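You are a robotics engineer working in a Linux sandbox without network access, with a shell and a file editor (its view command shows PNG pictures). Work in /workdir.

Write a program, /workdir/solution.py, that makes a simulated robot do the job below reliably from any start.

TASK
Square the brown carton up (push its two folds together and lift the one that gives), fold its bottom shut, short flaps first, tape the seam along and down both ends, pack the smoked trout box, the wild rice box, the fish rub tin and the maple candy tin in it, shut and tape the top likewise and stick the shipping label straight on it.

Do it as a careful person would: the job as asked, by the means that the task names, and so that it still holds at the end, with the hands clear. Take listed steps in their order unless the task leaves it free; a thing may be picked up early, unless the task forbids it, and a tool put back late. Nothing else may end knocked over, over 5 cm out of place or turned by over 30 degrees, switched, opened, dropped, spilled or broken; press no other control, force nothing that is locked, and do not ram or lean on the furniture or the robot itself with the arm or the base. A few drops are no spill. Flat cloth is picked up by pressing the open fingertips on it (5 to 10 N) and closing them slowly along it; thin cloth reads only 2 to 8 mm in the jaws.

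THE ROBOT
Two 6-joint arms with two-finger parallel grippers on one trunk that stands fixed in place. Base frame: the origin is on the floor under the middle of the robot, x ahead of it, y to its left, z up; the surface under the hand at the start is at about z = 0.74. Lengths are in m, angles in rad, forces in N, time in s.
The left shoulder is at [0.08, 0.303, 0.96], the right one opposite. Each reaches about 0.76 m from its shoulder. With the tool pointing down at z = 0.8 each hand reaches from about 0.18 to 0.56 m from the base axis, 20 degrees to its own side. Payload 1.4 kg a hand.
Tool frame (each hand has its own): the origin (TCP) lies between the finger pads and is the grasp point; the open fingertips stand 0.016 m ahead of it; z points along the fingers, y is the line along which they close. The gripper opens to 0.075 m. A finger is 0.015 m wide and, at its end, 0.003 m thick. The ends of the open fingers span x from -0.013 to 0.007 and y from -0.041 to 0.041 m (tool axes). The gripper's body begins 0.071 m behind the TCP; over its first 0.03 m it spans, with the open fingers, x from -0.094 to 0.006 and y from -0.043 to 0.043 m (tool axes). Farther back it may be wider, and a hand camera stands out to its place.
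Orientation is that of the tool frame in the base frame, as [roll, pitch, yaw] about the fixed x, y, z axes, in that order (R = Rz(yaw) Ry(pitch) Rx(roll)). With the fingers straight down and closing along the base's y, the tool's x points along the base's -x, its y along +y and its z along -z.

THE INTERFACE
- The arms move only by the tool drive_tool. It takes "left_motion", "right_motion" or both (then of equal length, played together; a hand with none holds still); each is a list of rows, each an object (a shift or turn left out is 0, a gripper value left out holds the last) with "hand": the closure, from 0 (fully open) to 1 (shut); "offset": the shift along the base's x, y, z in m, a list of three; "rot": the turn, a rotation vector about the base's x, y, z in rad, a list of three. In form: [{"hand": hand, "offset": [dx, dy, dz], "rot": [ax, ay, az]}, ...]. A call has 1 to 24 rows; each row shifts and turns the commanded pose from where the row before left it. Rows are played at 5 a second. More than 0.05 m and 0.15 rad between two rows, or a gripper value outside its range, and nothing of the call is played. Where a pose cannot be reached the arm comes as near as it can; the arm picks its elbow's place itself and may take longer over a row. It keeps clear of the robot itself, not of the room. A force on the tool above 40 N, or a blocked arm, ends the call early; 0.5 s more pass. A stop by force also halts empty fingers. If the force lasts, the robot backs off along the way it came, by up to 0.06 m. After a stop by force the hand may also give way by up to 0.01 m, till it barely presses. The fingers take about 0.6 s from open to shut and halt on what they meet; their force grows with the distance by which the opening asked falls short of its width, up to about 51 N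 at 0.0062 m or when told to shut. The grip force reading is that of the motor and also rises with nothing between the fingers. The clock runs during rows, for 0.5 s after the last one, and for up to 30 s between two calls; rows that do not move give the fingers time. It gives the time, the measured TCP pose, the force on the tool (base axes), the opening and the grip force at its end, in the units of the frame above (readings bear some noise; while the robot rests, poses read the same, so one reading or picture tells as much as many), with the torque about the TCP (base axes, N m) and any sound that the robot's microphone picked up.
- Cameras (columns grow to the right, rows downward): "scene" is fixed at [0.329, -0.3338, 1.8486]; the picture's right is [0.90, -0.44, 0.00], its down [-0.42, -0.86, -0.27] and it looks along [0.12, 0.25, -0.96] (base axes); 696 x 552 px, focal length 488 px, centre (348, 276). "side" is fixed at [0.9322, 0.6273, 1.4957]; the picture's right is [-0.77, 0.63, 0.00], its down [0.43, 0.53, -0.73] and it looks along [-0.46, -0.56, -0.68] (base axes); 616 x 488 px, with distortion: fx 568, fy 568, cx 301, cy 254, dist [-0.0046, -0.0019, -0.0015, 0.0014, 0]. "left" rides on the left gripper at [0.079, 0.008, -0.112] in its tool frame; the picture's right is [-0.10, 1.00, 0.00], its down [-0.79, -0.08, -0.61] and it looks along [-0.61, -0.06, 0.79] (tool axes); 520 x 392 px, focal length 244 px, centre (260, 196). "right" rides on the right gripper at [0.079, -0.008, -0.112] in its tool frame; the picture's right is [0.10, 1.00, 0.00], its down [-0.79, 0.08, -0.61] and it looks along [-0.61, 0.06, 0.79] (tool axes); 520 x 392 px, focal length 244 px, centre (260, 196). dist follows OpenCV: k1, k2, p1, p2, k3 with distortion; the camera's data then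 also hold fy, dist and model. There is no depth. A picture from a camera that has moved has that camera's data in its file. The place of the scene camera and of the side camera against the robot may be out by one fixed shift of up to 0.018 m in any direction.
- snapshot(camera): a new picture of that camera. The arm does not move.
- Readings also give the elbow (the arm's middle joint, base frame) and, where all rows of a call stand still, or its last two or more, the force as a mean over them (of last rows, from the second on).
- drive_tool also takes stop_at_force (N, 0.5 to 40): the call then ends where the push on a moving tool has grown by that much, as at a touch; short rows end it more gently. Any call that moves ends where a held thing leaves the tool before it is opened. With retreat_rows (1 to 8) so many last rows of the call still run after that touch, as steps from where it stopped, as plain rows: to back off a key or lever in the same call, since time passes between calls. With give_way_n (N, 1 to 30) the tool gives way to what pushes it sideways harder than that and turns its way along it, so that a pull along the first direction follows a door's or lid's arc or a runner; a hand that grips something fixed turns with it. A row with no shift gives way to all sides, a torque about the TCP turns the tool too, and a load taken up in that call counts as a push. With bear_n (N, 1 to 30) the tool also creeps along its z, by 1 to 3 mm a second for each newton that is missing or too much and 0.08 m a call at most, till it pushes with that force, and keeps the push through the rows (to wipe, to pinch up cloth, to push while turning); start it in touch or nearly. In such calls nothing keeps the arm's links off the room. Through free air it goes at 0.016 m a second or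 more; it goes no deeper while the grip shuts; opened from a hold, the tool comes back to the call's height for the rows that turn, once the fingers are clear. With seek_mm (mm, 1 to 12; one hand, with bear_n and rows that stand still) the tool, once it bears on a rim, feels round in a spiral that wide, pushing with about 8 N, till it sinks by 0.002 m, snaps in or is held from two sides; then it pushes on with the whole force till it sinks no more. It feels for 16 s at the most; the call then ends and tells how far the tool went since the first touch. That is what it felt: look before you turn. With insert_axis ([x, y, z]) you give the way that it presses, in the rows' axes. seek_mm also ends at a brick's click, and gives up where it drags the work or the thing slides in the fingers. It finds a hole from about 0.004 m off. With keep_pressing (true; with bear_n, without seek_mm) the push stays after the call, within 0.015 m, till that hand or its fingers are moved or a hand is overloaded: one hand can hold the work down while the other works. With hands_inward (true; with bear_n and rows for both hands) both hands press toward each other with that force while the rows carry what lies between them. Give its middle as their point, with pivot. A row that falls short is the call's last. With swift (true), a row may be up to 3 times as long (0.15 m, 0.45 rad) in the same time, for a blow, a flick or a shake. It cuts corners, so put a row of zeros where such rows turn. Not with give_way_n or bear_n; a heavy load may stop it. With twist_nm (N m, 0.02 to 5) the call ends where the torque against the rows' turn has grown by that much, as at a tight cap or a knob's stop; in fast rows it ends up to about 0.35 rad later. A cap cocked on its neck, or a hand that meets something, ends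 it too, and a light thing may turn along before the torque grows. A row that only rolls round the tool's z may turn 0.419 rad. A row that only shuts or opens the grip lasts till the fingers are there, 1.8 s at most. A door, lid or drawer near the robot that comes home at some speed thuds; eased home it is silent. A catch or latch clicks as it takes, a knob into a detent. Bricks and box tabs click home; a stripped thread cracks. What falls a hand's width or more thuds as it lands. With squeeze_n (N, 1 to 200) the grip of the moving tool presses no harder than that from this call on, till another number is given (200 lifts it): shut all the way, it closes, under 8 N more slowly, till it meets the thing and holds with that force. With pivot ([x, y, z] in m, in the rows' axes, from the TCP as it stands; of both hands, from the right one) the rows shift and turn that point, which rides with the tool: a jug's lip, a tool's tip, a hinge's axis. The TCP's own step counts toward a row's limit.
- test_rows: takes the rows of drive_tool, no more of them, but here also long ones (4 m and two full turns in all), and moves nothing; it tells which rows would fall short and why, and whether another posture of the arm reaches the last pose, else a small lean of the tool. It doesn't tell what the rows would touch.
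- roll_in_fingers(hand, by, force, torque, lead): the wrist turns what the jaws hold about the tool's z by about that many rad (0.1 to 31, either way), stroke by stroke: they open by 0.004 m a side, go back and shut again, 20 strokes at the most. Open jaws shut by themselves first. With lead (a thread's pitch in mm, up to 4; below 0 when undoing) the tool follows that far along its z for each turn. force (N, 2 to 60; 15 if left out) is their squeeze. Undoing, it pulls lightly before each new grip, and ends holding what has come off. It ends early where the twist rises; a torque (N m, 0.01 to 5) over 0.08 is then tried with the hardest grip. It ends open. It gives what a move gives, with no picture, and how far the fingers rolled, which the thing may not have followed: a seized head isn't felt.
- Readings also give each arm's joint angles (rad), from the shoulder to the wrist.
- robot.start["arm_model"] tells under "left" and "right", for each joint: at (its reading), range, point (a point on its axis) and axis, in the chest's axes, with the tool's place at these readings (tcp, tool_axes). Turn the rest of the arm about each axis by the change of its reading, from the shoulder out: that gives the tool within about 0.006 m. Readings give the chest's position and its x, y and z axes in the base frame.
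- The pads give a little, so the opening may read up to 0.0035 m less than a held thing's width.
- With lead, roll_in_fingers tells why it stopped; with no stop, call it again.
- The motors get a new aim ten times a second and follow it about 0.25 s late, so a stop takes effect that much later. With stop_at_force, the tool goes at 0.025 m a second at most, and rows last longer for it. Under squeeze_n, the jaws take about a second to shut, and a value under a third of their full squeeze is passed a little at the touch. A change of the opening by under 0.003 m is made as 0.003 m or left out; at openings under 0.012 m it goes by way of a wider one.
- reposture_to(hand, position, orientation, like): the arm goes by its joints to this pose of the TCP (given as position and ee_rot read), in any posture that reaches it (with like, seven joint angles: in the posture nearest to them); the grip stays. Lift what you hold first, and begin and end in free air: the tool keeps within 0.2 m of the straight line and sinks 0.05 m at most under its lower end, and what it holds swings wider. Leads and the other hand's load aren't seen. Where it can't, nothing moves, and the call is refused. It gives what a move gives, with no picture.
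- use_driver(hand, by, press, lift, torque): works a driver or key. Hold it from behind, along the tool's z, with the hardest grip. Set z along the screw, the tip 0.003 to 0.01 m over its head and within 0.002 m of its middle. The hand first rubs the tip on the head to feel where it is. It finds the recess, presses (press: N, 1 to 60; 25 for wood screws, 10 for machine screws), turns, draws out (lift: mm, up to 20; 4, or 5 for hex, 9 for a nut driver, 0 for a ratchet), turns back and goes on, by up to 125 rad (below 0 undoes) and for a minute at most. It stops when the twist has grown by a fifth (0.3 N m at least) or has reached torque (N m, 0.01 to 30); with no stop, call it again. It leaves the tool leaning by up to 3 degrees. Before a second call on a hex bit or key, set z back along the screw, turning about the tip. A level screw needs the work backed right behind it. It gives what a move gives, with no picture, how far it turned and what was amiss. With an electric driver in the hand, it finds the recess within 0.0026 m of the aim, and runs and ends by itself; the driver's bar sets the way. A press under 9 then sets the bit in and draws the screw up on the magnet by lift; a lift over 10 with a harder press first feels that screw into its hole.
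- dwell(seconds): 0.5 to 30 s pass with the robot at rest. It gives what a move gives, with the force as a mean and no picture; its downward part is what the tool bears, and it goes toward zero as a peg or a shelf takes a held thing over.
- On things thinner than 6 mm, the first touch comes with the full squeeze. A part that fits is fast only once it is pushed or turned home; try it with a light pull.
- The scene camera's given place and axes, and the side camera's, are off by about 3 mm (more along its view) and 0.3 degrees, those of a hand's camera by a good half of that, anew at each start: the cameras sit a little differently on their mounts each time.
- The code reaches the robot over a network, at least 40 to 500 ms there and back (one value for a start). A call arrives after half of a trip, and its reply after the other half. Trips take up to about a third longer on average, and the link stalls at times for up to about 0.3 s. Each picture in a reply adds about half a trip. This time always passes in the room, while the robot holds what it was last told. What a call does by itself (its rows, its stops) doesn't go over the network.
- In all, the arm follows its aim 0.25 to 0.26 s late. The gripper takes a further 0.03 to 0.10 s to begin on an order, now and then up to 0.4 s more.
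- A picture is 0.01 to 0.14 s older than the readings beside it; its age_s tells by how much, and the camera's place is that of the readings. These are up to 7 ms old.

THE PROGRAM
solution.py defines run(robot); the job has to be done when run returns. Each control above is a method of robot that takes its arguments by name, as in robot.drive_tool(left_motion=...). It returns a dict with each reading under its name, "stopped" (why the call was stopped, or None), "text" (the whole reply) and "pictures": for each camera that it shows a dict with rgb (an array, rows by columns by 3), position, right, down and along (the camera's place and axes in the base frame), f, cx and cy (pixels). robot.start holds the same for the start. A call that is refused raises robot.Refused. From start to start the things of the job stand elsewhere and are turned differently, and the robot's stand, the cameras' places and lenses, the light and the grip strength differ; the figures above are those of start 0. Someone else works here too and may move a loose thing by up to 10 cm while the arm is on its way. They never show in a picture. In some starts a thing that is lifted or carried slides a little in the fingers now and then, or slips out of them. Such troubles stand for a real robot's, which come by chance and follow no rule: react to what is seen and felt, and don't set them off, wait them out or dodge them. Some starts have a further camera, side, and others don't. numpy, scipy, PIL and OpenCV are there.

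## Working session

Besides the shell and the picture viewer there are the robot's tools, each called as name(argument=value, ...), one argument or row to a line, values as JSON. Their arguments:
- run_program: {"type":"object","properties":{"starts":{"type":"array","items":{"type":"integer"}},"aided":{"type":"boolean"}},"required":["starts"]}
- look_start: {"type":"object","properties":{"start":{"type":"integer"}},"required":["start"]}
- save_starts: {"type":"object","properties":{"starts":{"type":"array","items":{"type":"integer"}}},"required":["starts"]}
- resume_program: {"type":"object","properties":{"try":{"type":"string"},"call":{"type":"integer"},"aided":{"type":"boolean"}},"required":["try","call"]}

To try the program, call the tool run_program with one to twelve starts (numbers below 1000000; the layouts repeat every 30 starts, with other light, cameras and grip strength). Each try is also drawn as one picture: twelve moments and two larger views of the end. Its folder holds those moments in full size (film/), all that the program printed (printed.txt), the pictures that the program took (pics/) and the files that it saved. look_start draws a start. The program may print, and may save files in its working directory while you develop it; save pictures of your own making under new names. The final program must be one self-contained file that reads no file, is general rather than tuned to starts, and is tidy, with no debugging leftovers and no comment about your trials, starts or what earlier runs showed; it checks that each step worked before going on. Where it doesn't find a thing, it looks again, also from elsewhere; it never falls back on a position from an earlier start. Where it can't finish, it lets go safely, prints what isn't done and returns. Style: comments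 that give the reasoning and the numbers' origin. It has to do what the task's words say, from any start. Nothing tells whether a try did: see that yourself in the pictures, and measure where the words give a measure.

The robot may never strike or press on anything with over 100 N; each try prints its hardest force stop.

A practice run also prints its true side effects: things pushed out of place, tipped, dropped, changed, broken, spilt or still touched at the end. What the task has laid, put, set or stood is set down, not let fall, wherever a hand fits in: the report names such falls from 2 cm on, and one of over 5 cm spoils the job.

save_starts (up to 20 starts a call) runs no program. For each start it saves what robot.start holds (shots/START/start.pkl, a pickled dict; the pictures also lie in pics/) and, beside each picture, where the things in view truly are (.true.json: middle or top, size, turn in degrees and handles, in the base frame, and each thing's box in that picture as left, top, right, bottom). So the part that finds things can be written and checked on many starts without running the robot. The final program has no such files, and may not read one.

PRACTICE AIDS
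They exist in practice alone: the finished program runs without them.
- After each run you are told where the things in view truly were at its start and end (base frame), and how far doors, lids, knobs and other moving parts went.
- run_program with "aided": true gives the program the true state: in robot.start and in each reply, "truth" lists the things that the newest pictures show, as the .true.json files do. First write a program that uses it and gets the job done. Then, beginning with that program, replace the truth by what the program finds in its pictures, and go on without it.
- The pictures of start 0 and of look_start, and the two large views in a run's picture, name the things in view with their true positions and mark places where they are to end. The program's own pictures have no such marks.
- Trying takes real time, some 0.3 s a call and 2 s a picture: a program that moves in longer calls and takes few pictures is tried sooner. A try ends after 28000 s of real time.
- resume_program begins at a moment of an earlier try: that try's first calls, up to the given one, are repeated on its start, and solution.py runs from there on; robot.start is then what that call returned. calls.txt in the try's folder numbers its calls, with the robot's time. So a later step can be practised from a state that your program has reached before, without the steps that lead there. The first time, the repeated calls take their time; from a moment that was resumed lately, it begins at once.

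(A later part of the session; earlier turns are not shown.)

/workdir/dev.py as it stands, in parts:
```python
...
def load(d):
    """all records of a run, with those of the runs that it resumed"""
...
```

```bash
cd /workdir && cat parts/45_carton_vision* && sed -n 1,110p parts/50_room*
```

```text
def carton_evidence(view):
    """Card in any light counts for the carton and bare table against it; the rest may hide either."""
    colours = Colours(view)
    return np.where(colours.table, -1.0, colours.tan * table_in_view(view, colours))


def lying_tube(slant):
    """Squared up and still lying; slant is the short walls' angle from the table."""
    foot = block(FLAT_HALF[0], HALF_L + 0.002, 0, 0)
    return [np.vstack([foot, foot + turn(X, -slant) @ Y * -2 * HALF_W + Z * 0.004])]


def standing(rim, angles, skew=0.0):
    """The walls up to the rim, and the near, far, right and left flaps, folded in by angles."""
    sides = ((-X, HALF_W, HALF_L), (X, HALF_W, HALF_L), (-Y, HALF_L, HALF_W), (Y, HALF_L, HALF_W))
    solids = []
    for (out, distance, half), angle in zip(sides, angles):
        hinge = out * (distance + 0.001) + np.outer((-half, half), np.cross(Z, out)) + Z * (rim - TABLE)
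        a = math.radians(angle)
        solids.append(np.vstack([hinge, hinge * (1, 1, 0)]))
        solids.append(np.vstack([hinge, hinge + FLAP * (Z * math.cos(a) - out * math.sin(a))]))
    if rim < TABLE + WALL + FLAP / 2:  # upright, it has its bottom
        solids.append(block(HALF_W, HALF_L, 0, 0.008))
    return [solid + np.outer(solid[:, 0], Y) * math.radians(skew) for solid in solids]


def shut(top):
    return [block(HALF_W + 0.002, HALF_L + 0.002, 0, top - TABLE)]


def fit_carton(view, shape, guess, extras=(), spreads=(), reach=0.12):
    """Fit shape(*extras) near the guess. Each extra may stray by about its spread.

    Returns the place, the extras, and the share of the outline that is card less that which is table.
    """
    evidence = cv2.GaussianBlur(carton_evidence(view).astype(np.float32), (0, 0), 1.0)
    pixel = norm(view.p - guess.p) / view.f

    def score(x):
        strain = (((x[3:] - np.array(extras)) / spreads) ** 2).sum() if extras else 0
        return covered(view, evidence, placed(shape(*x[3:]), *x[:3])) * pixel ** 2 - 2e-5 * strain

    shifts = np.arange(-reach, reach + 0.001, 0.03)
    starts = [vec(guess.p[0] + dx, guess.p[1] + dy, guess.heading, *extras) for dx in shifts for dy in shifts]
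    x, _ = climb(score, max(starts, key=score), (0.012, 0.012, 6, *spreads), halvings=6)
    return Place(vec(*x[:2], TABLE), x[2]), x[3:], share(view, evidence, placed(shape(*x[3:]), *x[:3]))


def lookout_over(hand, p):
    """A pose, above all that stands on the table, from which the hand's camera sees p."""
    out = at_height(p - shoulder(hand), 0)
    reach = np.clip(norm(out) - 0.08, 0.2, 0.36)
    pitch = math.degrees(math.atan2(norm(out) - reach, 1.0 - TABLE))
    return Way(at_height(shoulder(hand) + unit(out) * reach, 1.0), down(heading_of(out), pitch), 0)


def find(rig, what, spot, hand, near=(), view=None):
    """Look from above; failing that, with the hand's camera, where it was and over its side."""
    found = spot(view or rig.look())
    others = [vec(x, y * SIDE[hand], TABLE) for x, y in ((0.45, 0.45), (0.3, 0.35), (0.6, 0.3), (0.35, 0.6))]
    for p in [*near, *others]:
        if not found:
            rig.travel(**{hand: rig.arms[hand].swing(lookout_over(hand, p)) + [Way(), Way()]})
            found = spot(rig.look(hand))
    rig.park(hand)
    if not found:
        raise Failed(f"the {what} is nowhere to be seen")
    return found


def still_there(rig, shape, place, camera="scene"):
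    """Whatever hides part of a thing, bare table shows in its outline only if it was moved.

    Glare can look like table, so a place at which the thing was then found again is trusted.
    """
    if any(norm(place.p - p) < 0.006 for p in rig.doubted):
        return True
    view = rig.look(camera)
    if share(view, Colours(view).table, put(shape, place)) < 0.12:
        return True
    rig.doubted.append(place.p)
    return False


# ---------------------------------------------------------------- room on the table

CELL = 0.005
GRID = np.stack(np.meshgrid(np.arange(0.1, 0.9, CELL), np.arange(-0.85, 0.85, CELL), TABLE, indexing="ij"), -1)[:, :, 0]

# Where the carton is worked on: the places at which both arms reach all that each step needs.
FLAT_AT = Place(vec(0.42, 0.02, TABLE), 0)
STAND_AT = Place(vec(0.43, 0.02, TABLE), 0)
SHUT_AT = Place(vec(0.45, -0.105, TABLE), 5)
FOLDED_AT = Place(vec(0.442, -0.108, TABLE), -4)  # folding the long flaps may push it this far
TURNED_AT = Place(vec(0.41, -0.05, TABLE), 4)
PACK_AT = Place(vec(0.40, 0.02, TABLE), 0)
GOODS_FROM_Y = 0.29  # to the right of this the left hand works low over the table

GUN_MASS, GUN_WEIGHT = vec(0.115, 0.005, 0), 4.2  # from how far the arm sags under it
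TAPING_GRIP = 0.055  # from the handle's middle towards the roll
GUN_PLAN = GUN_SHAPE + [np.vstack([drum(0.018, 0, 0) + ROLLER, block(0.03, 0.035, 0, 0) + (0.09, 0.02, 0)])]
# Discs (x, y, radius) that cover the gun and the open fingers at its handle, and the hand above them.
GUN_DISCS = [(-0.05, 0, 0.014), (-0.02, 0, 0.014), (0.035, 0.028, 0.014), (0.035, -0.028, 0.014),
             (0.06, 0.03, 0.02), (*ROLL[:2], 0.056), (0.2, -0.01, 0.028), (*ROLLER[:2], 0.018)]
GUN_HAND_DISCS = [(-0.01, 0, 0.055), (0.05, 0, 0.05), (0.137, 0, 0.02), (-0.06, 0, 0.02)]


def cells(points):
    return np.clip(np.round((points - GRID[0, 0])[..., :2] / CELL).astype(int), 0, np.subtract(GRID.shape[:2], 1))


def footprint(solids):
    mask = np.zeros(GRID.shape[:2], np.uint8)
    for solid in solids:
        cv2.fillConvexPoly(mask, cv2.convexHull(cells(solid)[:, ::-1].astype(np.int32)), 1)
    return mask > 0


def gaps_to(mask):
    """Each cell's distance from a mask; below zero inside it."""
    return (ndimage.distance_transform_edt(~mask) - ndimage.distance_transform_edt(mask)) * CELL


def room(gaps, p, heading, discs):
    """The least gap that discs leave when placed at p, or at each of many points p."""
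    R = turn(Z, heading)
    return np.min([gaps[tuple(np.moveaxis(cells(p + R @ vec(x, y, 0)), -1, 0))] - r for x, y, r in discs], 0)


class Bench:
    """The table's extent, what stands fixed on it, and where the loose things were last seen."""

    def __init__(self, views, flat, gun, label, goods):
        self.flat, self.gun, self.label, self.goods = flat, gun, label, goods
        self.gun_home, self.stand, self.carton = gun, None, None
        votes = 0
        for view in views:
            # From afar a hand camera would take the blue wall behind the table's edge for table.
            near = np.linalg.norm(GRID - view.p, axis=-1) < 0.6
            votes += sample(Colours(view).table, view.project(GRID)) * (near if view.hand else 2)
        bare = ndimage.binary_opening(votes >= 2, iterations=2)
        loose = gaps_to(footprint(put(FLAT_SHAPE, flat) + put(GUN_PLAN, gun) + self.solids_of_goods())) < 0.025
        patches, _ = ndimage.label(bare | loose)
        top = footprint([GRID[bare & (patches == np.argmax(np.bincount(patches[bare])))]])
        self.fixed = ndimage.binary_opening(top & ~bare & ~loose, iterations=3) | footprint(put(FEEDER_PLAN, label))
        self.inside = gaps_to(~top)

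    def solids_of_goods(self, but=None):
        return [put(shape_of(good), place)[0] for good, place in self.goods.items() if good is not but]

    def gaps(self, solids):
        return gaps_to(self.fixed | footprint(solids))

    def flat_moves(self):
        """The slides that take the flat carton to its place: (from, to, heading of the two hands).

        The hands stay left and right of it, within 50 degrees, so a large turn goes in parts.
        """
        place, moves = self.flat, []
        while not moves or abs(place.heading) > 1e-6:
            hands = wrap(place.heading, 90)
            heading = wrap(place.heading + np.clip(-place.heading, -50 - hands, 50 - hands))
            p = FLAT_AT.p
            if abs(heading) > 1e-6:  # keep its corners' circle clear, and its middle on the table
                choices = FLAT_AT.p + np.outer(np.arange(-0.1, 0.06, 0.01), X)
                spare = np.minimum(room(self.gaps([]), choices, 0, [(0, 0, math.hypot(*FLAT_HALF))]),
                                   room(self.inside, choices, 0, [(0, 0, 0.12)]))
                p = choices[np.argmax(spare)]
            moves.append((place, Place(p, heading), hands))
            place = moves[-1][1]
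        return moves

    def flat_sweep(self):
        """What the flat carton, and the fingers at its edges, pass over on those slides."""
        solids = []
        for start, end, hands in self.flat_moves():
            half = half_between_hands(start, hands)
            for f in np.linspace(0, 1, 9):
                p, change = start.p + (end.p - start.p) * f, wrap(end.heading - start.heading) * f
                solids += put(FLAT_SHAPE, Place(p, start.heading + change))
                solids += put([block(0.04, half + 0.045, 0, 0)], Place(p, hands + change))
        return solids

    def gun_stand(self, arm):
        """Where to lay the gun so that it is out of the way and can be held from either end.

        Taping needs the hand turned half round from how it first reaches the gun. The wrist has
        both turns only when the gun lies across the arm.
        """
        at_work = put(shut(TABLE), SHUT_AT) + put(shut(TABLE), FOLDED_AT)
        low, high = self.gaps(self.flat_sweep() + at_work), gaps_to(footprint(at_work))
        high = np.minimum(high, GRID[..., 0] - PLATE_EDGE + 0.015)
        points = GRID[:90:2, 20:160:2].reshape(-1, 3)
        choices = []
```

```bash
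cd /workdir && for r in 089 095 096; do for d in runs/${r}_start*; do echo "$(basename $d) $(grep -h 'spot_flat' $d/log.txt | tail -1 | cut -d' ' -f4-) | $(awk '/== 3 stand/{f=1} f&&/fit_carton/{print; exit}' $d/log.txt | cut -d' ' -f4-) | $(grep -E 'folds:' $d/log.txt | grep -A6 -E 'w1[0-9]\.[0-9]\] c .* t[1-9] ' | sed -n '4,5p' | cut -d' ' -f4,7 | tr '\n' ' ')"; done; done; sed -n 1,75p parts/40_vision*
```

```text
089_start0 spot_flat 422,17 h-0.6 T 424,18 h0 | fit_carton (424,92 h-0.2 (89.8) 0.964) T  | L[2,2,1 R[3,3,3 L[2,1,2 R[3,11,8 
089_start10 spot_flat 417,19 h0.0 T 419,21 h0 | fit_carton (417,97 h-0.9 (80) 0.98) T  | L[1,-1,1 R[5,2,5 L[0,-1,0 R[7,9,8 
089_start12 spot_flat 419,21 h-0.2 T 418,22 h0 | fit_carton (416,96 h-1.2 (81.9) 0.966) T  | L[2,-2,1 R[6,0,3 L[0,-2,1 R[5,8,6 
089_start14 spot_flat 421,18 h0.4 T 423,20 h0 | fit_carton (419,113 h-0.8 (80) 0.856) T  | L[1,1,1 R[4,6,4 L[1,1,1 R[1,13,6 
089_start16 spot_flat 416,17 h1.1 T 419,19 h1 | fit_carton (414,87 h-0.4 (90.5) 0.973) T  | L[0,1,1 R[5,4,6 L[0,0,1 R[2,11,7 
089_start19 spot_flat 422,17 h0.2 T 424,19 h0 | fit_carton (421,101 h1.4 (84.1) 0.976) T  | L[0,-2,2 R[4,4,5 L[0,-2,2 R[3,11,7 
089_start2 spot_flat 420,17 h0.4 T 424,18 h0 | fit_carton (420,114 h0.0 (80.8) 0.976) T  | 
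089_start21 spot_flat 423,20 h1.5 T 424,21 h1 | fit_carton (420,118 h0.9 (83) 0.869) T  | 
089_start22 spot_flat 422,23 h-0.8 T 424,21 h-1 | fit_carton (424,101 h-0.9 (89.8) 0.959) T  | 
089_start23 spot_flat 433,20 h1.0  | fit_carton (431,116 h1.9 (81.5) 0.959) T  | 
089_start5 spot_flat 424,23 h0.6 T 427,21 h0 | fit_carton (423,103 h-0.7 (89.8) 0.95) T  | L[2,0,1 R[5,4,4 L[1,0,1 R[5,11,6 
089_start9 spot_flat 423,21 h-0.8  | fit_carton (425,98 h-1.7 (90.1) 0.952) T  | 
095_start1 spot_flat 421,23 h0.4 T 425,24 h0 | fit_carton (420,116 h-1.1 (86.4) 0.968) T  | 
095_start10 spot_flat 419,19 h-0.1 T 421,21 h0 | fit_carton (420,100 h-0.1 (80) 0.975) T  | L[-2,-1,0 R[5,4,5 L[-2,-1,0 R[5,11,8 
095_start11 spot_flat 407,-132 h4.1  |  | 
095_start12 spot_flat 420,37 h0.4 T 419,38 h0 | fit_carton (422,113 h1.9 (80) 0.966) T  | L[-1,1,0 R[6,5,4 L[-1,0,1 R[3,12,7 
095_start13 spot_flat 419,18 h0.4  | fit_carton (423,105 h2.4 (81.5) 0.971) T  | 
095_start15 spot_flat 433,19 h1.4 T 436,22 h1 | fit_carton (432,95 h0.6 (84.5) 0.962) T  | L[0,-1,0 R[6,4,5 L[0,-1,1 R[4,12,8 
095_start21 spot_flat 498,113 h102.2 T 499,114 h102 |  | 
095_start3 spot_flat 421,21 h0.0  | fit_carton (419,100 h-2.2 (83.8) 0.955) T  | 
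095_start4 spot_flat 423,20 h0.6  | fit_carton (422,125 h0.1 (80.4) 0.965) T  | 
095_start6 spot_flat 420,22 h0.6 T 423,21 h0 | fit_carton (418,97 h-1.2 (89) 0.961) T  | 
095_start7 spot_flat 420,17 h0.8 T 422,18 h0 | fit_carton (417,94 h2.2 (78.5) 0.969) T  | L[1,0,0 R[11,2,4 L[1,0,0 R[10,9,5 
095_start9 spot_flat 430,16 h-17.5  |  | 
096_start11 spot_flat 414,37 h2.9  | fit_carton (409,132 h1.0 (83.8) 0.97) T  | 
096_start12 spot_flat 420,24 h0.0 T 418,24 h0 | fit_carton (417,113 h-0.2 (86.4) 0.967) T  | L[-1,3,0 R[8,6,6 L[-1,2,1 R[3,12,5 
096_start13 spot_flat 417,18 h0.4  | fit_carton (421,108 h1.5 (81.1) 0.972) T  | 
096_start17 spot_flat 424,23 h0.1  | fit_carton (427,103 h0.5 (89) 0.971) T  | 
096_start18 spot_flat 432,82 h3.6 T 436,86 h3 |  | 
096_start20 spot_flat 423,15 h0.6 T 423,19 h0 | fit_carton (414,36 h-4.6 (114) 0.76) T  | L[-17,-41,9 R[-4,44,17 L[-15,-38,9 R[-4,32,12 
096_start21 spot_flat 424,19 h1.8 T 427,20 h2 | fit_carton (421,114 h0.4 (83.4) 0.871) T  | 
096_start24 spot_flat 420,19 h0.2 T 424,21 h0 | fit_carton (420,117 h-0.1 (81.1) 0.976) T  | L[-1,1,0 R[4,3,3 L[-1,1,0 R[3,9,5 
096_start3 spot_flat 417,22 h1.4  | fit_carton (413,102 h-0.9 (90.9) 0.959) T  | 
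096_start7 spot_flat 421,23 h0.4 T 424,22 h0 | fit_carton (421,103 h0.4 (90.5) 0.96) T  | L[0,-2,0 R[6,-2,3 L[0,-2,-1 R[8,7,8 
096_start8 spot_flat 420,20 h0.8  | fit_carton (418,118 h-0.4 (80) 0.971) T  | 
096_start9 spot_flat 423,21 h-0.6  | fit_carton (427,100 h-0.4 (89.8) 0.953) T  | 
# ---------------------------------------------------------------- finding things

# Where a thing is: its reference point on the table and its heading.
Place = namedtuple("Place", "p heading")
Good = namedtuple("Good", "name colour length width height")
TROUT = Good("smoked trout box", "red", 0.12, 0.052, 0.028)
RICE = Good("wild rice box", "green", 0.10, 0.05, 0.036)
FISH_RUB = Good("fish rub tin", "yellow", 0.053, 0.053, 0.039)
MAPLE = Good("maple candy tin", "blue", 0.053, 0.053, 0.039)
GOODS = (TROUT, RICE, FISH_RUB, MAPLE)

# The carton: half its length and width, the height of its walls, the depth of its flaps.
HALF_L, HALF_W, WALL, FLAP = 0.11, 0.08, 0.101, 0.08
FLAT_HALF = (WALL / 2 + FLAP, HALF_L + HALF_W)

# The gun lying on its side, from its handle's middle, with x towards the roller.
GUN_AXIS = TABLE + 0.029
ROLL, ROLLER = vec(0.131, 0.027, 0), vec(0.238, -0.033, 0)
LABEL_HEIGHT = TABLE + 0.075


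def log_colours(view, blur=1.0):
    """Logarithms turn a change of light into a mere offset. The 8 calms the grain in the dark."""
    return np.log(cv2.GaussianBlur(view.rgb.astype(np.float32), (0, 0), blur) + 8)


class Colours:
    """A view's colours against the blue table's, which takes out the cast and the exposure."""

    def __init__(self, view):
        logs = log_colours(view, 0.7)
        x, y = np.meshgrid(np.linspace(0.33, 0.75, 40), np.linspace(-0.62, 0.62, 100))
        table = sample(logs, view.project(np.stack([x, y, 0 * x + TABLE], -1))).reshape(-1, 3)
        table = table[(table[:, 2] - table[:, 0] > 0.1) & (table[:, 0] > math.log(50))]
        logs -= np.median(table, 0) if len(table) else np.median(logs, (0, 1))
        warm, light = logs[..., 0] - logs[..., 2], logs.mean(-1)
        green = logs[..., 1] - (logs[..., 0] + logs[..., 2]) / 2
        self.light = light
        # Each bound lies between the two colours that it parts. Grey is at a warmth of 0.25.
        table = (np.abs(warm) < 0.13) & (np.abs(green) < 0.06) & (np.abs(light + 0.15) < 0.45)
        # White print on blue blends to the table's colour, but only in thin lines.
        self.table = cv2.morphologyEx(table.astype(np.uint8), cv2.MORPH_OPEN, np.ones((5, 5), np.uint8)) > 0
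        # Glare pales a colour but leaves its hue: red is at 5 degrees, the tape roll 30, the
        # carton 33, yellow 45, green 123 and blue -142. The table has a fullness of 0.22.
        r, g, b = np.moveaxis(np.exp(logs + vec(-0.125, 0, 0.125)), -1, 0)
        hue = np.degrees(np.arctan2(math.sqrt(3) * (g - b), 2 * r - g - b))
        full = 1 - np.minimum(np.minimum(r, g), b) / np.maximum(np.maximum(r, g), b)
        self.blue = (np.abs(hue + 142) < 20) & (full > 0.33)
        self.red = (np.abs(hue) < 17) & (full > 0.35)
        self.green = (np.abs(hue - 120) < 45) & (full > 0.12) & (light > -1.1)
        self.yellow = (np.abs(hue - 50) < 10) & (full > 0.5)
        self.tan = (np.abs(hue - 30) < 10) & (full > 0.28)
        self.orange = self.tan & (full > 0.56)
        self.brown = self.tan & ~self.orange
        self.white = (light > 0.33) & (warm < 0.48)
        self.dark = (light < -0.1) & (warm > 0.1) & (warm < 0.5) & (np.abs(green) < 0.08)


def sample(image, pixels):
    pixels = pixels.astype(np.float32)
    return cv2.remap(image.astype(np.float32), pixels[..., 0], pixels[..., 1], cv2.INTER_LINEAR)


def block(half_x, half_y, bottom, top):
    return np.array(list(itertools.product((-half_x, half_x), (-half_y, half_y), (bottom, top))))


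def drum(radius, bottom, top):
    return np.array([at_height(ahead(a) * radius, z) for a in range(0, 360, 24) for z in (bottom, top)])


def is_tin(good):
    return good.length == good.width
```

```bash
cd /workdir && grep -n -i "stop\|block" runs/096_start12/log.txt | cut -c1-200; cat parts/80_tape*
```

```text
318:== 319 FAILED an arm stopped (stopped in row 7 (right hand): the arm was blocked; the commanded pose is now the measured one) @tape_bottom:1917 tape_seam:1903 use_gun:1870
# ---------------------------------------------------------------- taping

ROLLER_RADIUS = 0.012
END_WALL = HALF_L + CARD + ROLLER_RADIUS  # the roller's axis, when it is on an end wall
CORE, CORE_RADIUS = vec(0.0725, -0.026, -0.028), 0.034  # the roll's core, in the tool's frame
LEFT_WAITS = Way(vec(0.44, 0.42, 1.1), down(-10, 45), 1, ZERO)  # over the goods, clear of the gun


def gun_at(box, along, up, slope, forward_push=0.0, up_push=0.0):
    """The roller's axis over the seam; the handle leads it, rising from the level by slope."""
    to_roller = -turn(box.across, slope) @ box.along
    gun = frame(-box.across, to_roller)
    return Way(box.at(0, along, up) + gun @ (vec(TAPING_GRIP, 0, 0.002) - ROLLER), gun @ down(180), None,
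               box.along * forward_push + Z * up_push)


def gun_seat(rig):
    """How the gun has slid and tilted in the fingers: its shift in the tool's frame, and the tilt.

    The hand's camera sees the roll's core from close by, as a black ring between the blue hub and
    the brown tape. Tilting makes an ellipse of it. None if there is no such ring.
    """
    view, (p, R) = rig.look("right"), rig.right.pose()
    hub, radii = np.maximum(view.project(p + R @ (CORE - X * 0.005)), 5), np.arange(0, 260, 0.5)
    spokes = hub + np.array([np.outer(radii, ahead(angle)[:2]) for angle in range(4, 177, 3)])
    logs = sample(log_colours(view), spokes)
    to_tape = radii[np.argmax(logs[..., 0] - logs[..., 2] > 0.3, 1), None] - radii
    darkest = np.argmin(np.where((to_tape > -2.5) & (to_tape < 15), logs.max(-1), np.inf), 1)
    bearings = view.bearings(spokes[np.arange(len(spokes)), darkest]) @ view.R.T

    def misses(x):
        axes = R @ spin(Y * x[3])
        eye, rays = (view.p - p) @ axes - CORE - x[:3], bearings @ axes
        return np.linalg.norm(eye[:2] - eye[2] * rays[:, :2] / rays[:, 2:], axis=1) - CORE_RADIUS

    fit = optimize.least_squares(misses, np.zeros(4), x_scale=(1, 1, 1, 10), loss="cauchy", f_scale=0.0003)
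    if np.mean(np.abs(fit.fun) < 0.0005) < 0.7 or norm(fit.x[:3]) > 0.03:
        return None
    return fit.x[:3] * (1, 0, 1), math.degrees(fit.x[3])  # the jaws centre it along y


def beside_carton(bench):
    return gun_at(Box(bench.carton, 0.9), -0.33, 0, 60)


def fetch_gun(rig, bench):
    """Bring the gun upright beside the carton and return its seat. A gun that sits askew is taken anew."""
    for _ in range(4):
        take_gun(rig, bench, True)
        rig.right.contact = down(180).T @ (ROLLER - X * TAPING_GRIP)
        rig.move(right=beside_carton(bench), step=0.02, swivel=0.08)
        seat = has_gun(rig) and gun_seat(rig)
        if seat and abs(seat[1]) < 10:
            return seat
        lay_gun_down(rig, bench)
    raise Failed("the tape gun does not sit straight in the fingers")


def lay_gun_down(rig, bench):
    if has_gun(rig):
        set_down(rig, "right", *gun_hold(bench.stand, True), 0.055, over=0.16)
    else:
        let_go(rig, "right", 0.055)


def fingertip(box, across, along, up, press=0.0):
    """The left hand's shut fingers on the top, leaning well away from the right hand."""
    R = down(-10, 28, -22)
    return Way(tip_at(box.at(across, along, up), R), R, 1, -Z * press)


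def fingertip_way_in(box):
    return [LEFT_WAITS, Way(box.at(0, 0.22, 0.21), down(-10, 45, -10)), Way(box.at(0, 0.04, 0.15), down(-10, 42, -18))]


def lay_tape(rig, bench, box, aside):
    """Up the right end, along the seam and down the left end.

    Tape sticks under some 6 N, and only with the roller within 15 mm of the seam. Pressed, the soft
    wrist brings the roller nearer to the robot than it is aimed, so it is aimed aside.
    """
    def roll(*pose, left=None, hold=0):
        way, (shift, tilt) = gun_at(box, *pose), seat
        p = way.p - way.R @ shift + box.across * aside
        rig.move(left, way._replace(p=p, R=way.R @ turn(Y, -tilt)), 0.012, 0.07, hold)
        if not has_gun(rig):
            raise Stopped("the tape gun slipped out")

    try:
        seat = fetch_gun(rig, bench)
        rig.move(right=[gun_at(Box(bench.carton, 0.9), -0.18, -0.04, 93), gun_at(box, -END_WALL - 0.03, -0.055, 93)],
                 step=0.025, swivel=0.09)
        roll(-END_WALL - 0.022, -0.062, 93)
        rig.settle("right")
        roll(-END_WALL, -0.062, 93)
        # Rolled upwards, the soft wrist would turn and lose the push, so the roller dabs the wall.
        # The left hand's press on the seam keeps the carton from sliding.
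        for up in (-0.062, -0.049, -0.036, -0.023, -0.011):
            roll(-END_WALL, up, 93, 1)
            roll(-END_WALL, up, 93, 10, -2, left=Way(push=-18 * Z - 4 * box.along), hold=1)
            roll(-END_WALL, up, 93, 1, left=Way(push=-18 * Z))
        # Pressed, the roller would not climb the edge; lifted over it, it draws the tape tight there.
        roll(-END_WALL, 0, 86, 1, 1)
        roll(-0.118, 0.02, 80)
        roll(-0.095, 0.018, 75)
        for along in (-0.095, -0.07, -0.04):
            roll(along, ROLLER_RADIUS, 75, 0.5, -9)
    finally:  # that much tape holds the flaps
        p = rig.left.p
        rig.move(left=[Way(push=ZERO), Way(p + box.along * 0.02 + Z * 0.015), Way(p + box.along * 0.14 + Z * 0.05), LEFT_WAITS])
    # The handle sinks as it goes: upright, the blade would cut.
    roll(0.028, ROLLER_RADIUS, 58, 0.5, -8)
    roll(0.092, ROLLER_RADIUS, 35, 0.5, -6.5)
    roll(0.112, 0.016, 25, 0.5)
    roll(END_WALL + 0.012, 0.011, 3)
    seat = gun_seat(rig) or seat
    roll(END_WALL + 0.012, -0.03, 3)
    rig.move(left=fingertip_way_in(box) + [fingertip(box, 0, 0.01, 0.03)], step=0.035)
    try:
        rig.settle("left")
        rig.move(left=[fingertip(box, 0, 0.01, 0), fingertip(box, 0, 0.01, 0, 12)], step=0.012)
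        roll(END_WALL, -0.03, 3)
        roll(END_WALL, -0.03, 3, -6.5)
        roll(END_WALL, -0.064, 3, -6.5, -1)
        roll(END_WALL + 0.003, -0.064, 3)
    finally:
        rig.move(left=[fingertip(box, 0, 0.01, 0)] + fingertip_way_in(box)[::-1], step=0.035)
    # Drawn straight off the wall, the tape runs over the blade and parts within 0.1 m.
    for along, slope in ((0.008, 30), (0.023, 55), (0.063, 55), (0.113, 55)):
        roll(END_WALL + along, -0.062, slope)


def use_gun(rig, bench, box, aside):
    """Lay one strip, and lay the gun down again however far the strip got."""
    arm, level_box = rig.right, Box(bench.carton, 0.9)
    try:
        lay_tape(rig, bench, box, aside)
    except Stopped as trouble:
        print(f"The strip is cut short, because {trouble}.")
        rig.move(right=Way(at_height(arm.p, max(arm.p[2], 0.95)), push=ZERO))
    if not has_gun(rig):
        arm.load = (ZERO, 0.0)
    along = (arm.p + arm.R @ arm.contact - box.origin) @ box.along
    over_the_top = ((0.2, 0, 60), (0.1, 0.045, 70), (0, 0.05, 75), (-0.22, 0.04, 75))
    way_back = [gun_at(level_box, *pose) for pose in over_the_top if pose[0] < along + 0.1]
    rig.move(right=way_back + [beside_carton(bench)], step=0.03, swivel=0.1)
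    lay_gun_down(rig, bench)


def tape_contrast(view, box, points):
    """How much the colour at points of the seam differs from the bare card's to either side.

    The tape is 0.048 wide. It is fuller in colour than card, or it glares. A step in brightness
    alone may be a shadow, and counts 0.4 times.
    """
    colours = sample(log_colours(view), view.project([[p + box.across * a for p in points]
                                                      for a in (-0.05, -0.009, 0.009, 0.05)]))
    steps = colours[1:3, None] - colours[None, ::3]
    return np.linalg.norm(steps - 0.6 * steps.mean(-1, keepdims=True), axis=-1).min((0, 1))


def is_taped(rig, box):
    """Look at the top from above and at each end with a hand. The bounds are half of tape's contrast."""
    top = tape_contrast(rig.look(), box, [box.at(0, along) for along in np.linspace(-0.098, 0.098, 13)])
    if np.count_nonzero(top > 0.04) < 11:
        return False
    looks = {hand: Way(box.at(0, side * 0.17), down(box.heading - 90 * side, 5), 0) for hand, side in SIDE.items()}
    rig.travel(**{hand: arm.swing(arm.raised(at_height(looks[hand].p, 0.99), *looks[hand][1:3])) + [looks[hand], Way(), Way()]
                  for hand, arm in rig.arms.items()})
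    ends = [tape_contrast(rig.look(hand), box, [box.at(0, side * (HALF_L + CARD), -depth) for depth in (0.01, 0.02, 0.03, 0.04)])
            for hand, side in SIDE.items()]
    rig.travel(**{hand: arm.rise(0.99) for hand, arm in rig.arms.items()})
    return np.min(ends) > 0.15


def tape_seam(rig, bench, rim):
    """A strip that has not stuck all along gets another over it, aimed a little differently."""
    for aside in (0.007, 0.013, 0.002, 0.007):
        use_gun(rig, bench, hold_seam(rig, bench, rim), aside)
        rig.park(*SIDE)
        bench.carton = see_shut(rig, bench.carton, rim + CARD)
        if is_taped(rig, Box(bench.carton, rim + CARD)):
            return
        rig.travel(left=rig.left.swing(LEFT_WAITS))
    raise Failed("the tape does not stick")


def shut_bottom(rig, bench):
    fold_shut(rig, bench, RIM_UPSIDE_DOWN)


def tape_bottom(rig, bench):
    tape_seam(rig, bench, RIM_UPSIDE_DOWN)


def shut_top(rig, bench):
    fold_shut(rig, bench, RIM_UPRIGHT)


def tape_top(rig, bench):
    tape_seam(rig, bench, RIM_UPRIGHT)
```

```bash
cd /workdir && ./lg 096_12 236 322 | cut -c1-170 | grep -v "^[0-9]* = " | head -90; cat t11.py; grep -c . runs/096_start12/printed.txt; grep -i "cut short" runs/096_start12/printed.txt
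```

```text
237 take_gun:1169 R[1,-1,1 r1 w55.5] B[90 94 90 90] G 261,-266,769 y-86 t0 
239 reach:379 R[-1,-1,0 r1 w55.5] B[90 94 90 90] 
240 take_gun:1172 R[-4,-1,-2 r1 w22.0] B[90 94 90 90] G 259,-267,769 y-85 t0 
241 take_gun:1176 R[-3,-1,1 r1 w22.0] B[90 94 90 90] G 256,-268,912 y-85 t0 
242 fetch_gun:1775 R[0,0,0 r0 w21.7] B[90 94 83 82] G 426,-347,1092 y-96 t87 
243 lay_tape:1834 L[-3,5,-11 r3] B[87 94 52 52] G 427,-347,1091 y-96 t87 
244 use_gun:1864 R[1,0,3 r1 w21.7] B[87 94 52 52] G 427,-347,1094 y-95 t87 
245 use_gun:1870 R[2,-1,1 r1 w21.7] B[87 94 52 52] G 425,-345,1127 y-82 t94 
246 set_down:1199 R[-3,0,2 r1 w21.7] B[- 94 52 -] G 260,-266,806 y-85 t4 
248 set_down:1201 R[-1,-5,3 r2 w21.7] B[- 94 52 -] G 263,-271,773 y-85 t1 
249 set_down:1202 R[-2,-6,2 r2 w21.7] B[- 94 52 -] G 261,-272,772 y-85 t1 
250 set_down:1202 R[-2,-2,0 r1 w54.9] B[- 94 52 -] G 258,-272,769 y-84 t0 
251 set_down:1203 R[0,-1,2 r1 w54.9] B[87 94 52 52] G 258,-272,769 y-84 t0 
253 tape_seam:1904 L[-5,5,-11 r3] R[0,1,1 r1 w54.9] G 258,-272,769 y-84 t0 
256 tape_seam:1908 L[2,3,1 r1] 
258 hold_seam:1699 L[3,1,4 r1 w58.3] c 450,-127,871 h2.0 t90 w90 B[87 94 52 52] 
261 hold_seam:1701 L[1,2,10 r1 w57.7] D99 B[90 94 90 90] 
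265 take_gun:1169 R[2,0,2 r1 w54.9] B[90 94 90 90] G 258,-272,769 y-84 t0 
268 reach:379 R[-1,0,0 r0 w54.9] B[90 94 90 90] 
269 take_gun:1172 R[-2,-1,0 r0 w22.0] B[90 94 90 90] G 259,-272,769 y-84 t1 
270 take_gun:1176 R[-1,1,1 r1 w21.7] B[90 94 90 90] G 256,-272,911 y-83 t1 
271 fetch_gun:1775 R[2,0,1 r1 w21.7] B[90 94 90 90] G 453,-366,1127 y-85 t92 
273 lay_tape:1815 R[3,0,3 r1 w21.7] B[90 94 90 90] G 452,-328,1113 y54 t92 
274 lay_tape:1817 R[1,1,1 r1 w21.7] B[90 94 90 90] G 471,-319,1107 y71 t91 
277 lay_tape:1819 R[0,0,1 r0 w21.7] c 450,-127,871 h2.0 t90 w90 B[90 94 90 90] G 471,-297,1107 y93 t90 
278 lay_tape:1823 R[0,1,1 r0 w21.7] c 450,-127,871 h2.0 t90 w90 B[90 94 90 90] G 470,-297,1107 y92 t90 
279 lay_tape:1824 L[-1,1,9 r1 w58.0] D99 R[-2,2,-4 r2 w22.0] c 450,-127,871 h2.0 t90 w90 B[90 94 90 90] G 470,-296,1100 y122 t89 heard: rip
280 lay_tape:1825 L[0,1,10 r1 w58.0] D99 R[-1,1,-3 r1 w22.0] c 450,-127,871 h2.0 t90 w90 B[90 94 90 90] G 470,-296,1103 y110 t89 
281 lay_tape:1823 R[0,2,-1 r0 w22.0] D80 B[90 94 90 90] G 470,-296,1118 y93 t90 
282 lay_tape:1824 L[-1,1,9 r1 w58.0] D99 R[-2,2,-6 r2 w22.0] D84 c 450,-127,871 h2.0 t90 w90 B[90 94 90 90] G 470,-296,1111 y125 t88 heard: rip
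283 lay_tape:1825 L[0,0,0 r0 w58.6] R[0,0,0 r0 w22.0] c 451,-129,871 h1.5 t90 w90 B[89 94 84 81] G 471,-297,1088 y162 t83 
284 lay_tape:1834 L[-5,5,-13 r3] B[88 94 52 53] G 471,-297,1087 y159 t83 heard: snap
285 use_gun:1864 R[0,1,0 r0 w22.0] B[88 94 52 53] G 471,-297,1087 y158 t83 
286 use_gun:1870 R[-2,2,-3 r1 w21.7] B[88 94 52 53] G 450,-362,1123 y-86 t90 
287 set_down:1199 R[-4,3,-3 r1 w21.7] B[- 94 52 -] G 259,-264,797 y-85 t0 
290 set_down:1201 R[-2,-2,1 r1 w22.0] B[- 94 52 -] G 262,-268,769 y-85 t1 
291 set_down:1202 R[-1,-2,2 r1 w21.7] 
292 set_down:1202 R[-1,-3,-1 r1 w54.9] B[- 94 52 -] G 262,-268,769 y-85 t0 
293 set_down:1203 R[-1,-1,-2 r1 w54.9] B[88 94 52 53] G 262,-268,769 y-85 t0 
295 tape_seam:1904 L[-4,4,-11 r2] R[-3,3,-3 r1 w54.9] G 262,-268,769 y-85 t0 
298 tape_seam:1908 L[2,0,3 r0] 
300 hold_seam:1699 L[-3,3,8 r0 w58.0] c 442,-125,871 h-2.3 t90 w90 B[88 94 52 53] 
303 hold_seam:1701 L[-2,3,9 r1 w57.7] D97 B[90 94 90 90] 
307 take_gun:1169 R[0,3,-2 r0 w54.9] c 442,-125,871 h-2.6 t90 w90 B[90 94 90 90] G 262,-268,769 y-85 t0 
311 reach:379 R[2,-1,-2 r0 w54.9] B[90 94 90 90] 
314 take_gun:1172 R[1,-1,1 r1 w21.7] B[90 94 90 90] G 264,-268,769 y-84 t1 
315 take_gun:1176 R[-3,0,-2 r1 w21.7] B[90 94 90 90] G 257,-269,906 y-84 t1 
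316 fetch_gun:1775 R[0,0,0 r0 w21.7] B[89 94 83 82] G 426,-362,1093 y-103 t84 
317 lay_tape:1834 L[-4,8,-11 r3] B[87 94 52 53] G 426,-362,1092 y-104 t84 
318 use_gun:1864 R[0,0,1 r0 w21.7] B[87 94 52 53] G 426,-362,1093 y-103 t85 
319 use_gun:1870 R[0,0,0 r0 w21.7] B[87 94 52 53] G 426,-363,1093 y-102 t85 
== 319 FAILED an arm stopped (stopped in row 7 (right hand): the arm was blocked; the commanded pose is now the measured one) @tape_bottom:1917 tape_seam:1903 use_gun:187
# planned leads at the end of each call
import dev,sys,glob,pickle,os
from dev import *
d=sys.argv[1]; rec=dev.load(d); dev.LOG[0]='/dev/null'
px=dev.Proxy(None,rec,max(rec)); out=[]
C=Rig.call
def call(self,control,**a):
    before={h:(A.sent,) for h,A in self.arms.items()}
    r=C(self,control,**a)
    if control=='drive_tool':
        for h,A in self.arms.items():
            qc=inverse(h,*A.sent)[0]
            if r['stopped']: q=A.read_q-A.bearing(A.read_q)/STIFFNESS*-1*0.75
            else: q=A.read_q
            rp=forward(h,q); tp=forward(h,q+A.offsets+A.sag(q))
            out.append((px.n,h,h+'_motion' in a,(r['stopped'] or ''),norm(A.sent[0]-rp[0]),norm(A.sent[0]-tp[0]-A.shift),norm(rotvec(A.sent[1]@rp[1].T)),norm(rotvec(A.sent[1]@tp[1].T)),qc-q,qc,where(2),A.sent[0]-tp[0]-A.shift))
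    return r
Rig.call=call
try: dev.go(px)
except dev.Diverged: pass
pickle.dump(out,open('v/lead_%s.pkl'%d.split('/')[-1],'wb'))
4
The strip is cut short, because an arm stopped (stopped in row 24 (right hand): the arm was blocked; the commanded pose is now the measured one).
The strip is cut short, because an arm stopped (stopped in row 5 (right hand): the arm was blocked; the commanded pose is now the measured one).
The strip is cut short, because an arm stopped (stopped in row 24 (right hand): the arm was blocked; the commanded pose is now the measured one).
```

```bash
cd /workdir && ls v/lead_* && cat > t12.py <<'E'
import pickle,glob,numpy as np
np.set_printoptions(precision=3,suppress=True,linewidth=200)
rows=[]
for f in sorted(glob.glob('v/lead_*.pkl')):
    for r in pickle.load(open(f,'rb')): rows.append((f[7:-4],)+r)
bl=[r for r in rows if 'blocked' in r[4] and r[2]=='right']
for r in bl: print(r[0],r[1],r[4][11:18],'pos %.3f %.3f rot %.3f %.3f'%r[5:9],r[9],r[10],r[12])
print()
ok=[r for r in rows if not r[4] and r[2]=='right' and r[3]]
ok.sort(key=lambda r:-r[8])
for r in ok[:25]: print(r[0],r[1],r[11][:14],'pos %.3f %.3f rot %.3f %.3f'%r[5:9],r[9],r[10],r[12])
print()
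ok=[r for r in ok if r[0].endswith('t12')]
for r in ok[:22]: print(r[0],r[1],r[11][:14],'pos %.3f %.3f rot %.3f %.3f'%r[5:9],r[9],r[10],r[12])
E
./py t12.py
```

```text
v/lead_096_start11.pkl
v/lead_096_start12.pkl
v/lead_096_start13.pkl
v/lead_096_start17.pkl
v/lead_096_start21.pkl
v/lead_096_start24.pkl
v/lead_096_start3.pkl
v/lead_096_start7.pkl
v/lead_096_start8.pkl
v/lead_096_start9.pkl
096_start12 242 row 24  pos 0.044 0.075 rot 0.170 0.285 [ 0.005 -0.016 -0.013 -0.133 -0.007 -0.025] [-0.282 -0.565  1.063 -0.755  0.299 -0.533] [-0.021  0.     0.072]
096_start12 283 row 5 ( pos 0.049 0.080 rot 0.164 0.286 [-0.003 -0.029 -0.024 -0.109  0.038  0.023] [-0.028 -0.413  0.971 -0.795  0.126  0.079] [-0.02   0.006  0.077]
096_start12 316 row 24  pos 0.044 0.074 rot 0.179 0.290 [ 0.006 -0.011 -0.01  -0.142 -0.019 -0.037] [-0.345 -0.575  1.067 -0.749  0.333 -0.533] [-0.02  -0.002  0.071]
096_start12 319 row 7 ( pos 0.043 0.074 rot 0.166 0.281 [-0.003 -0.012 -0.02  -0.118  0.012 -0.037] [-0.354 -0.575  1.067 -0.749  0.351 -0.547] [-0.02  -0.     0.071]
096_start3 531 row 3 ( pos 0.027 0.019 rot 0.128 0.121 [-0.022  0.026  0.01  -0.022 -0.064 -0.08 ] [ 1.185  1.722 -1.144 -0.625 -1.332 -1.559] [-0.002 -0.019 -0.004]

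096_start11 283 lay_tape:1824 pos 0.070 0.081 rot 0.325 0.399 [ 0.04  -0.014 -0.037 -0.081  0.174  0.203] [ 0.162 -0.491  0.906 -0.544  0.082  0.32 ] [-0.012  0.058  0.055]
096_start12 126 open_folds:137 pos 0.069 0.083 rot 0.292 0.396 [ 0.057 -0.012 -0.021 -0.03   0.267  0.055] [0.176 0.506 0.489 0.117 0.732 0.443] [-0.01   0.065  0.051]
096_start11 274 lay_tape:1824 pos 0.068 0.078 rot 0.321 0.394 [ 0.042 -0.003 -0.037 -0.086  0.171  0.202] [ 0.161 -0.402  1.028 -0.752  0.084  0.318] [-0.008  0.059  0.051]
096_start11 566 lay_tape:1824 pos 0.071 0.081 rot 0.324 0.394 [ 0.046 -0.008 -0.046 -0.073  0.184  0.2  ] [ 0.122 -0.262  1.08  -0.916  0.18   0.316] [-0.006  0.062  0.052]
096_start11 280 lay_tape:1824 pos 0.069 0.080 rot 0.320 0.394 [ 0.044 -0.014 -0.035 -0.077  0.171  0.199] [ 0.161 -0.473  0.948 -0.606  0.083  0.319] [-0.012  0.058  0.053]
096_start11 286 lay_tape:1824 pos 0.067 0.078 rot 0.320 0.394 [ 0.041 -0.014 -0.034 -0.073  0.173  0.202] [ 0.162 -0.504  0.865 -0.49   0.082  0.32 ] [-0.014  0.058  0.051]
096_start11 277 lay_tape:1824 pos 0.069 0.079 rot 0.320 0.393 [ 0.045 -0.015 -0.033 -0.081  0.166  0.2  ] [ 0.161 -0.449  0.989 -0.67   0.084  0.319] [-0.011  0.058  0.053]
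096_start11 557 lay_tape:1824 pos 0.068 0.077 rot 0.322 0.390 [ 0.045 -0.012 -0.041 -0.057  0.188  0.201] [ 0.123 -0.094  1.157 -1.158  0.179  0.314] [-0.005  0.063  0.045]
096_start11 560 lay_tape:1824 pos 0.069 0.079 rot 0.321 0.390 [ 0.047 -0.011 -0.044 -0.062  0.182  0.202] [ 0.122 -0.159  1.134 -1.072  0.179  0.315] [-0.005  0.063  0.048]
096_start11 563 lay_tape:1824 pos 0.069 0.078 rot 0.320 0.388 [ 0.048 -0.006 -0.043 -0.064  0.18   0.203] [ 0.122 -0.216  1.107 -0.989  0.179  0.315] [-0.006  0.063  0.047]
096_start12 282 lay_tape:1824 pos 0.061 0.084 rot 0.302 0.384 [ 0.034 -0.02  -0.023 -0.047  0.189  0.198] [ 0.016 -0.402  0.986 -0.731  0.297  0.273] [-0.028  0.056  0.056]
096_start11 554 lay_tape:1824 pos 0.066 0.075 rot 0.315 0.382 [ 0.05  -0.004 -0.034 -0.061  0.178  0.201] [ 0.123 -0.013  1.183 -1.248  0.179  0.314] [-0.005  0.063  0.039]
096_start12 279 lay_tape:1824 pos 0.057 0.078 rot 0.298 0.374 [ 0.035 -0.018 -0.007 -0.042  0.186  0.199] [ 0.015 -0.371  1.041 -0.799  0.298  0.272] [-0.029  0.056  0.046]
096_start7 157 open_folds:137 pos 0.081 0.094 rot 0.316 0.371 [ 0.082 -0.014 -0.013 -0.054  0.284  0.075] [0.212 0.551 0.422 0.185 0.672 0.427] [-0.009  0.083  0.043]
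096_start11 519 press_over:162 pos 0.085 0.090 rot 0.347 0.371 [0.016 0.048 0.029 0.238 0.016 0.045] [ 0.196  0.705  0.159  0.501  0.783 -1.344] [-0.078 -0.005 -0.045]
096_start17 175 open_folds:137 pos 0.076 0.086 rot 0.298 0.365 [ 0.073 -0.02  -0.013 -0.042  0.27   0.065] [0.19  0.568 0.391 0.221 0.707 0.433] [-0.007  0.073  0.046]
096_start8 138 open_folds:137 pos 0.075 0.082 rot 0.292 0.362 [ 0.078 -0.005 -0.012 -0.038  0.268  0.073] [0.179 0.593 0.355 0.286 0.73  0.404] [-0.01   0.071  0.038]
096_start8 496 press_over:162 pos 0.088 0.093 rot 0.345 0.362 [0.027 0.038 0.061 0.192 0.009 0.074] [ 0.191  0.743  0.102  0.579  0.787 -1.423] [-0.078 -0.    -0.05 ]
096_start8 497 press_over:162 pos 0.087 0.092 rot 0.343 0.359 [0.027 0.037 0.061 0.19  0.009 0.075] [ 0.191  0.743  0.102  0.578  0.787 -1.423] [-0.077 -0.    -0.049]
096_start9 118 open_folds:137 pos 0.076 0.087 rot 0.299 0.359 [ 0.076 -0.011 -0.006 -0.052  0.268  0.073] [0.206 0.546 0.427 0.17  0.674 0.41 ] [-0.011  0.077  0.038]
096_start13 235 lay_tape:1824 pos 0.070 0.084 rot 0.326 0.358 [ 0.045 -0.014 -0.032 -0.102  0.158  0.194] [ 0.172 -0.574  0.989 -0.572  0.009  0.25 ] [-0.014  0.054  0.062]
096_start11 520 press_over:162 pos 0.081 0.086 rot 0.335 0.358 [0.015 0.047 0.024 0.231 0.015 0.045] [ 0.196  0.703  0.157  0.493  0.782 -1.345] [-0.074 -0.004 -0.044]
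096_start11 156 open_folds:137 pos 0.073 0.084 rot 0.287 0.356 [ 0.074 -0.011 -0.012 -0.034  0.26   0.068] [0.223 0.576 0.38  0.226 0.719 0.476] [-0.014  0.071  0.044]
096_start21 126 open_folds:137 pos 0.077 0.085 rot 0.304 0.355 [ 0.077 -0.007 -0.013 -0.024  0.279  0.067] [0.198 0.604 0.34  0.279 0.704 0.363] [-0.014  0.075  0.036]
096_start13 229 lay_tape:1824 pos 0.067 0.081 rot 0.324 0.355 [ 0.044 -0.009 -0.028 -0.104  0.159  0.196] [ 0.172 -0.51   1.075 -0.723  0.008  0.249] [-0.011  0.055  0.058]

096_start12 126 open_folds:137 pos 0.069 0.083 rot 0.292 0.396 [ 0.057 -0.012 -0.021 -0.03   0.267  0.055] [0.176 0.506 0.489 0.117 0.732 0.443] [-0.01   0.065  0.051]
096_start12 282 lay_tape:1824 pos 0.061 0.084 rot 0.302 0.384 [ 0.034 -0.02  -0.023 -0.047  0.189  0.198] [ 0.016 -0.402  0.986 -0.731  0.297  0.273] [-0.028  0.056  0.056]
096_start12 279 lay_tape:1824 pos 0.057 0.078 rot 0.298 0.374 [ 0.035 -0.018 -0.007 -0.042  0.186  0.199] [ 0.015 -0.371  1.041 -0.799  0.298  0.272] [-0.029  0.056  0.046]
096_start12 125 open_folds:137 pos 0.052 0.064 rot 0.216 0.312 [ 0.038 -0.016 -0.02  -0.019  0.198  0.042] [0.159 0.509 0.492 0.129 0.652 0.427] [-0.003  0.049  0.042]
096_start12 286 use_gun:1870 pos 0.043 0.073 rot 0.174 0.286 [ 0.001 -0.005 -0.023 -0.124 -0.008 -0.04 ] [-0.376 -0.412  0.986 -0.832  0.455 -0.547] [-0.019 -0.003  0.071]
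096_start12 281 lay_tape:1823 pos 0.050 0.081 rot 0.147 0.268 [-0.003 -0.035 -0.04  -0.071  0.025  0.013] [-0.028 -0.413  0.971 -0.795  0.126  0.079] [-0.02   0.004  0.078]
096_start12 280 lay_tape:1825 pos 0.044 0.075 rot 0.144 0.265 [ 0.    -0.032 -0.02  -0.091  0.022  0.013] [-0.029 -0.382  1.025 -0.863  0.127  0.079] [-0.019  0.005  0.072]
096_start12 275 lay_tape:1818 pos 0.049 0.079 rot 0.144 0.263 [-0.012 -0.041 -0.038 -0.065  0.022  0.003] [-0.138 -0.367  0.998 -0.862  0.226  0.066] [-0.019 -0.001  0.077]
096_start12 276 lay_tape:1818 pos 0.045 0.076 rot 0.145 0.263 [-0.014 -0.041 -0.019 -0.084  0.017 -0.003] [-0.138 -0.372  1.016 -0.88   0.205  0.046] [-0.021 -0.003  0.073]
096_start12 245 use_gun:1870 pos 0.039 0.071 rot 0.144 0.259 [-0.006 -0.02  -0.018 -0.094  0.014 -0.029] [-0.291 -0.565  1.063 -0.755  0.317 -0.547] [-0.022 -0.     0.067]
096_start12 318 use_gun:1864 pos 0.041 0.069 rot 0.142 0.257 [-0.    -0.017 -0.025 -0.092 -0.    -0.019] [-0.351 -0.568  1.072 -0.628  0.352 -0.501] [-0.013 -0.003  0.068]
096_start12 285 use_gun:1864 pos 0.041 0.069 rot 0.136 0.253 [-0.001 -0.02  -0.024 -0.091 -0.    -0.006] [-0.024 -0.389  0.989 -0.704  0.089  0.056] [-0.011 -0.001  0.069]
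096_start12 273 lay_tape:1815 pos 0.044 0.075 rot 0.134 0.253 [-0.008 -0.037 -0.031 -0.066  0.018  0.001] [-0.171 -0.455  1.067 -0.88   0.241  0.067] [-0.022  0.     0.071]
096_start12 271 fetch_gun:1775 pos 0.039 0.070 rot 0.138 0.252 [ 0.003 -0.024 -0.02  -0.083 -0.005 -0.023] [-0.367 -0.412  0.986 -0.832  0.437 -0.533] [-0.022 -0.     0.066]
096_start12 244 use_gun:1864 pos 0.040 0.069 rot 0.137 0.252 [-0.002 -0.019 -0.026 -0.084  0.004 -0.021] [-0.287 -0.553  1.071 -0.643  0.306 -0.513] [-0.014 -0.003  0.067]
096_start12 274 lay_tape:1817 pos 0.044 0.074 rot 0.133 0.251 [-0.006 -0.018 -0.043 -0.071  0.012 -0.002] [-0.12  -0.343  1.007 -0.907  0.192  0.05 ] [-0.016 -0.001  0.072]
096_start12 278 lay_tape:1823 pos 0.040 0.071 rot 0.129 0.251 [-0.004 -0.033 -0.019 -0.075  0.028  0.02 ] [-0.029 -0.382  1.025 -0.863  0.127  0.079] [-0.02   0.005  0.068]
096_start12 277 lay_tape:1819 pos 0.040 0.072 rot 0.131 0.250 [-0.006 -0.033 -0.018 -0.08   0.011  0.005] [-0.033 -0.383  1.025 -0.865  0.108  0.056] [-0.02  -0.     0.069]
096_start12 200 press_over:162 pos 0.068 0.072 rot 0.309 0.242 [0.02  0.049 0.037 0.193 0.002 0.04 ] [ 0.231  0.303  0.181  0.883  0.868 -1.358] [-0.064 -0.002 -0.033]
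096_start12 199 press_over:162 pos 0.066 0.070 rot 0.300 0.232 [0.019 0.045 0.033 0.195 0.011 0.035] [ 0.229  0.296  0.178  0.861  0.872 -1.361] [-0.063 -0.    -0.03 ]
096_start12 217 press_over:162 pos 0.071 0.074 rot 0.293 0.232 [0.017 0.028 0.038 0.2   0.025 0.037] [ 0.189  0.479  0.148  0.627  0.787 -1.347] [-0.069  0.003 -0.029]
096_start12 201 press_over:162 pos 0.066 0.069 rot 0.299 0.230 [ 0.017  0.055  0.039  0.171 -0.017  0.043] [ 0.228  0.327  0.166  0.921  0.855 -1.358] [-0.059 -0.005 -0.035]
```

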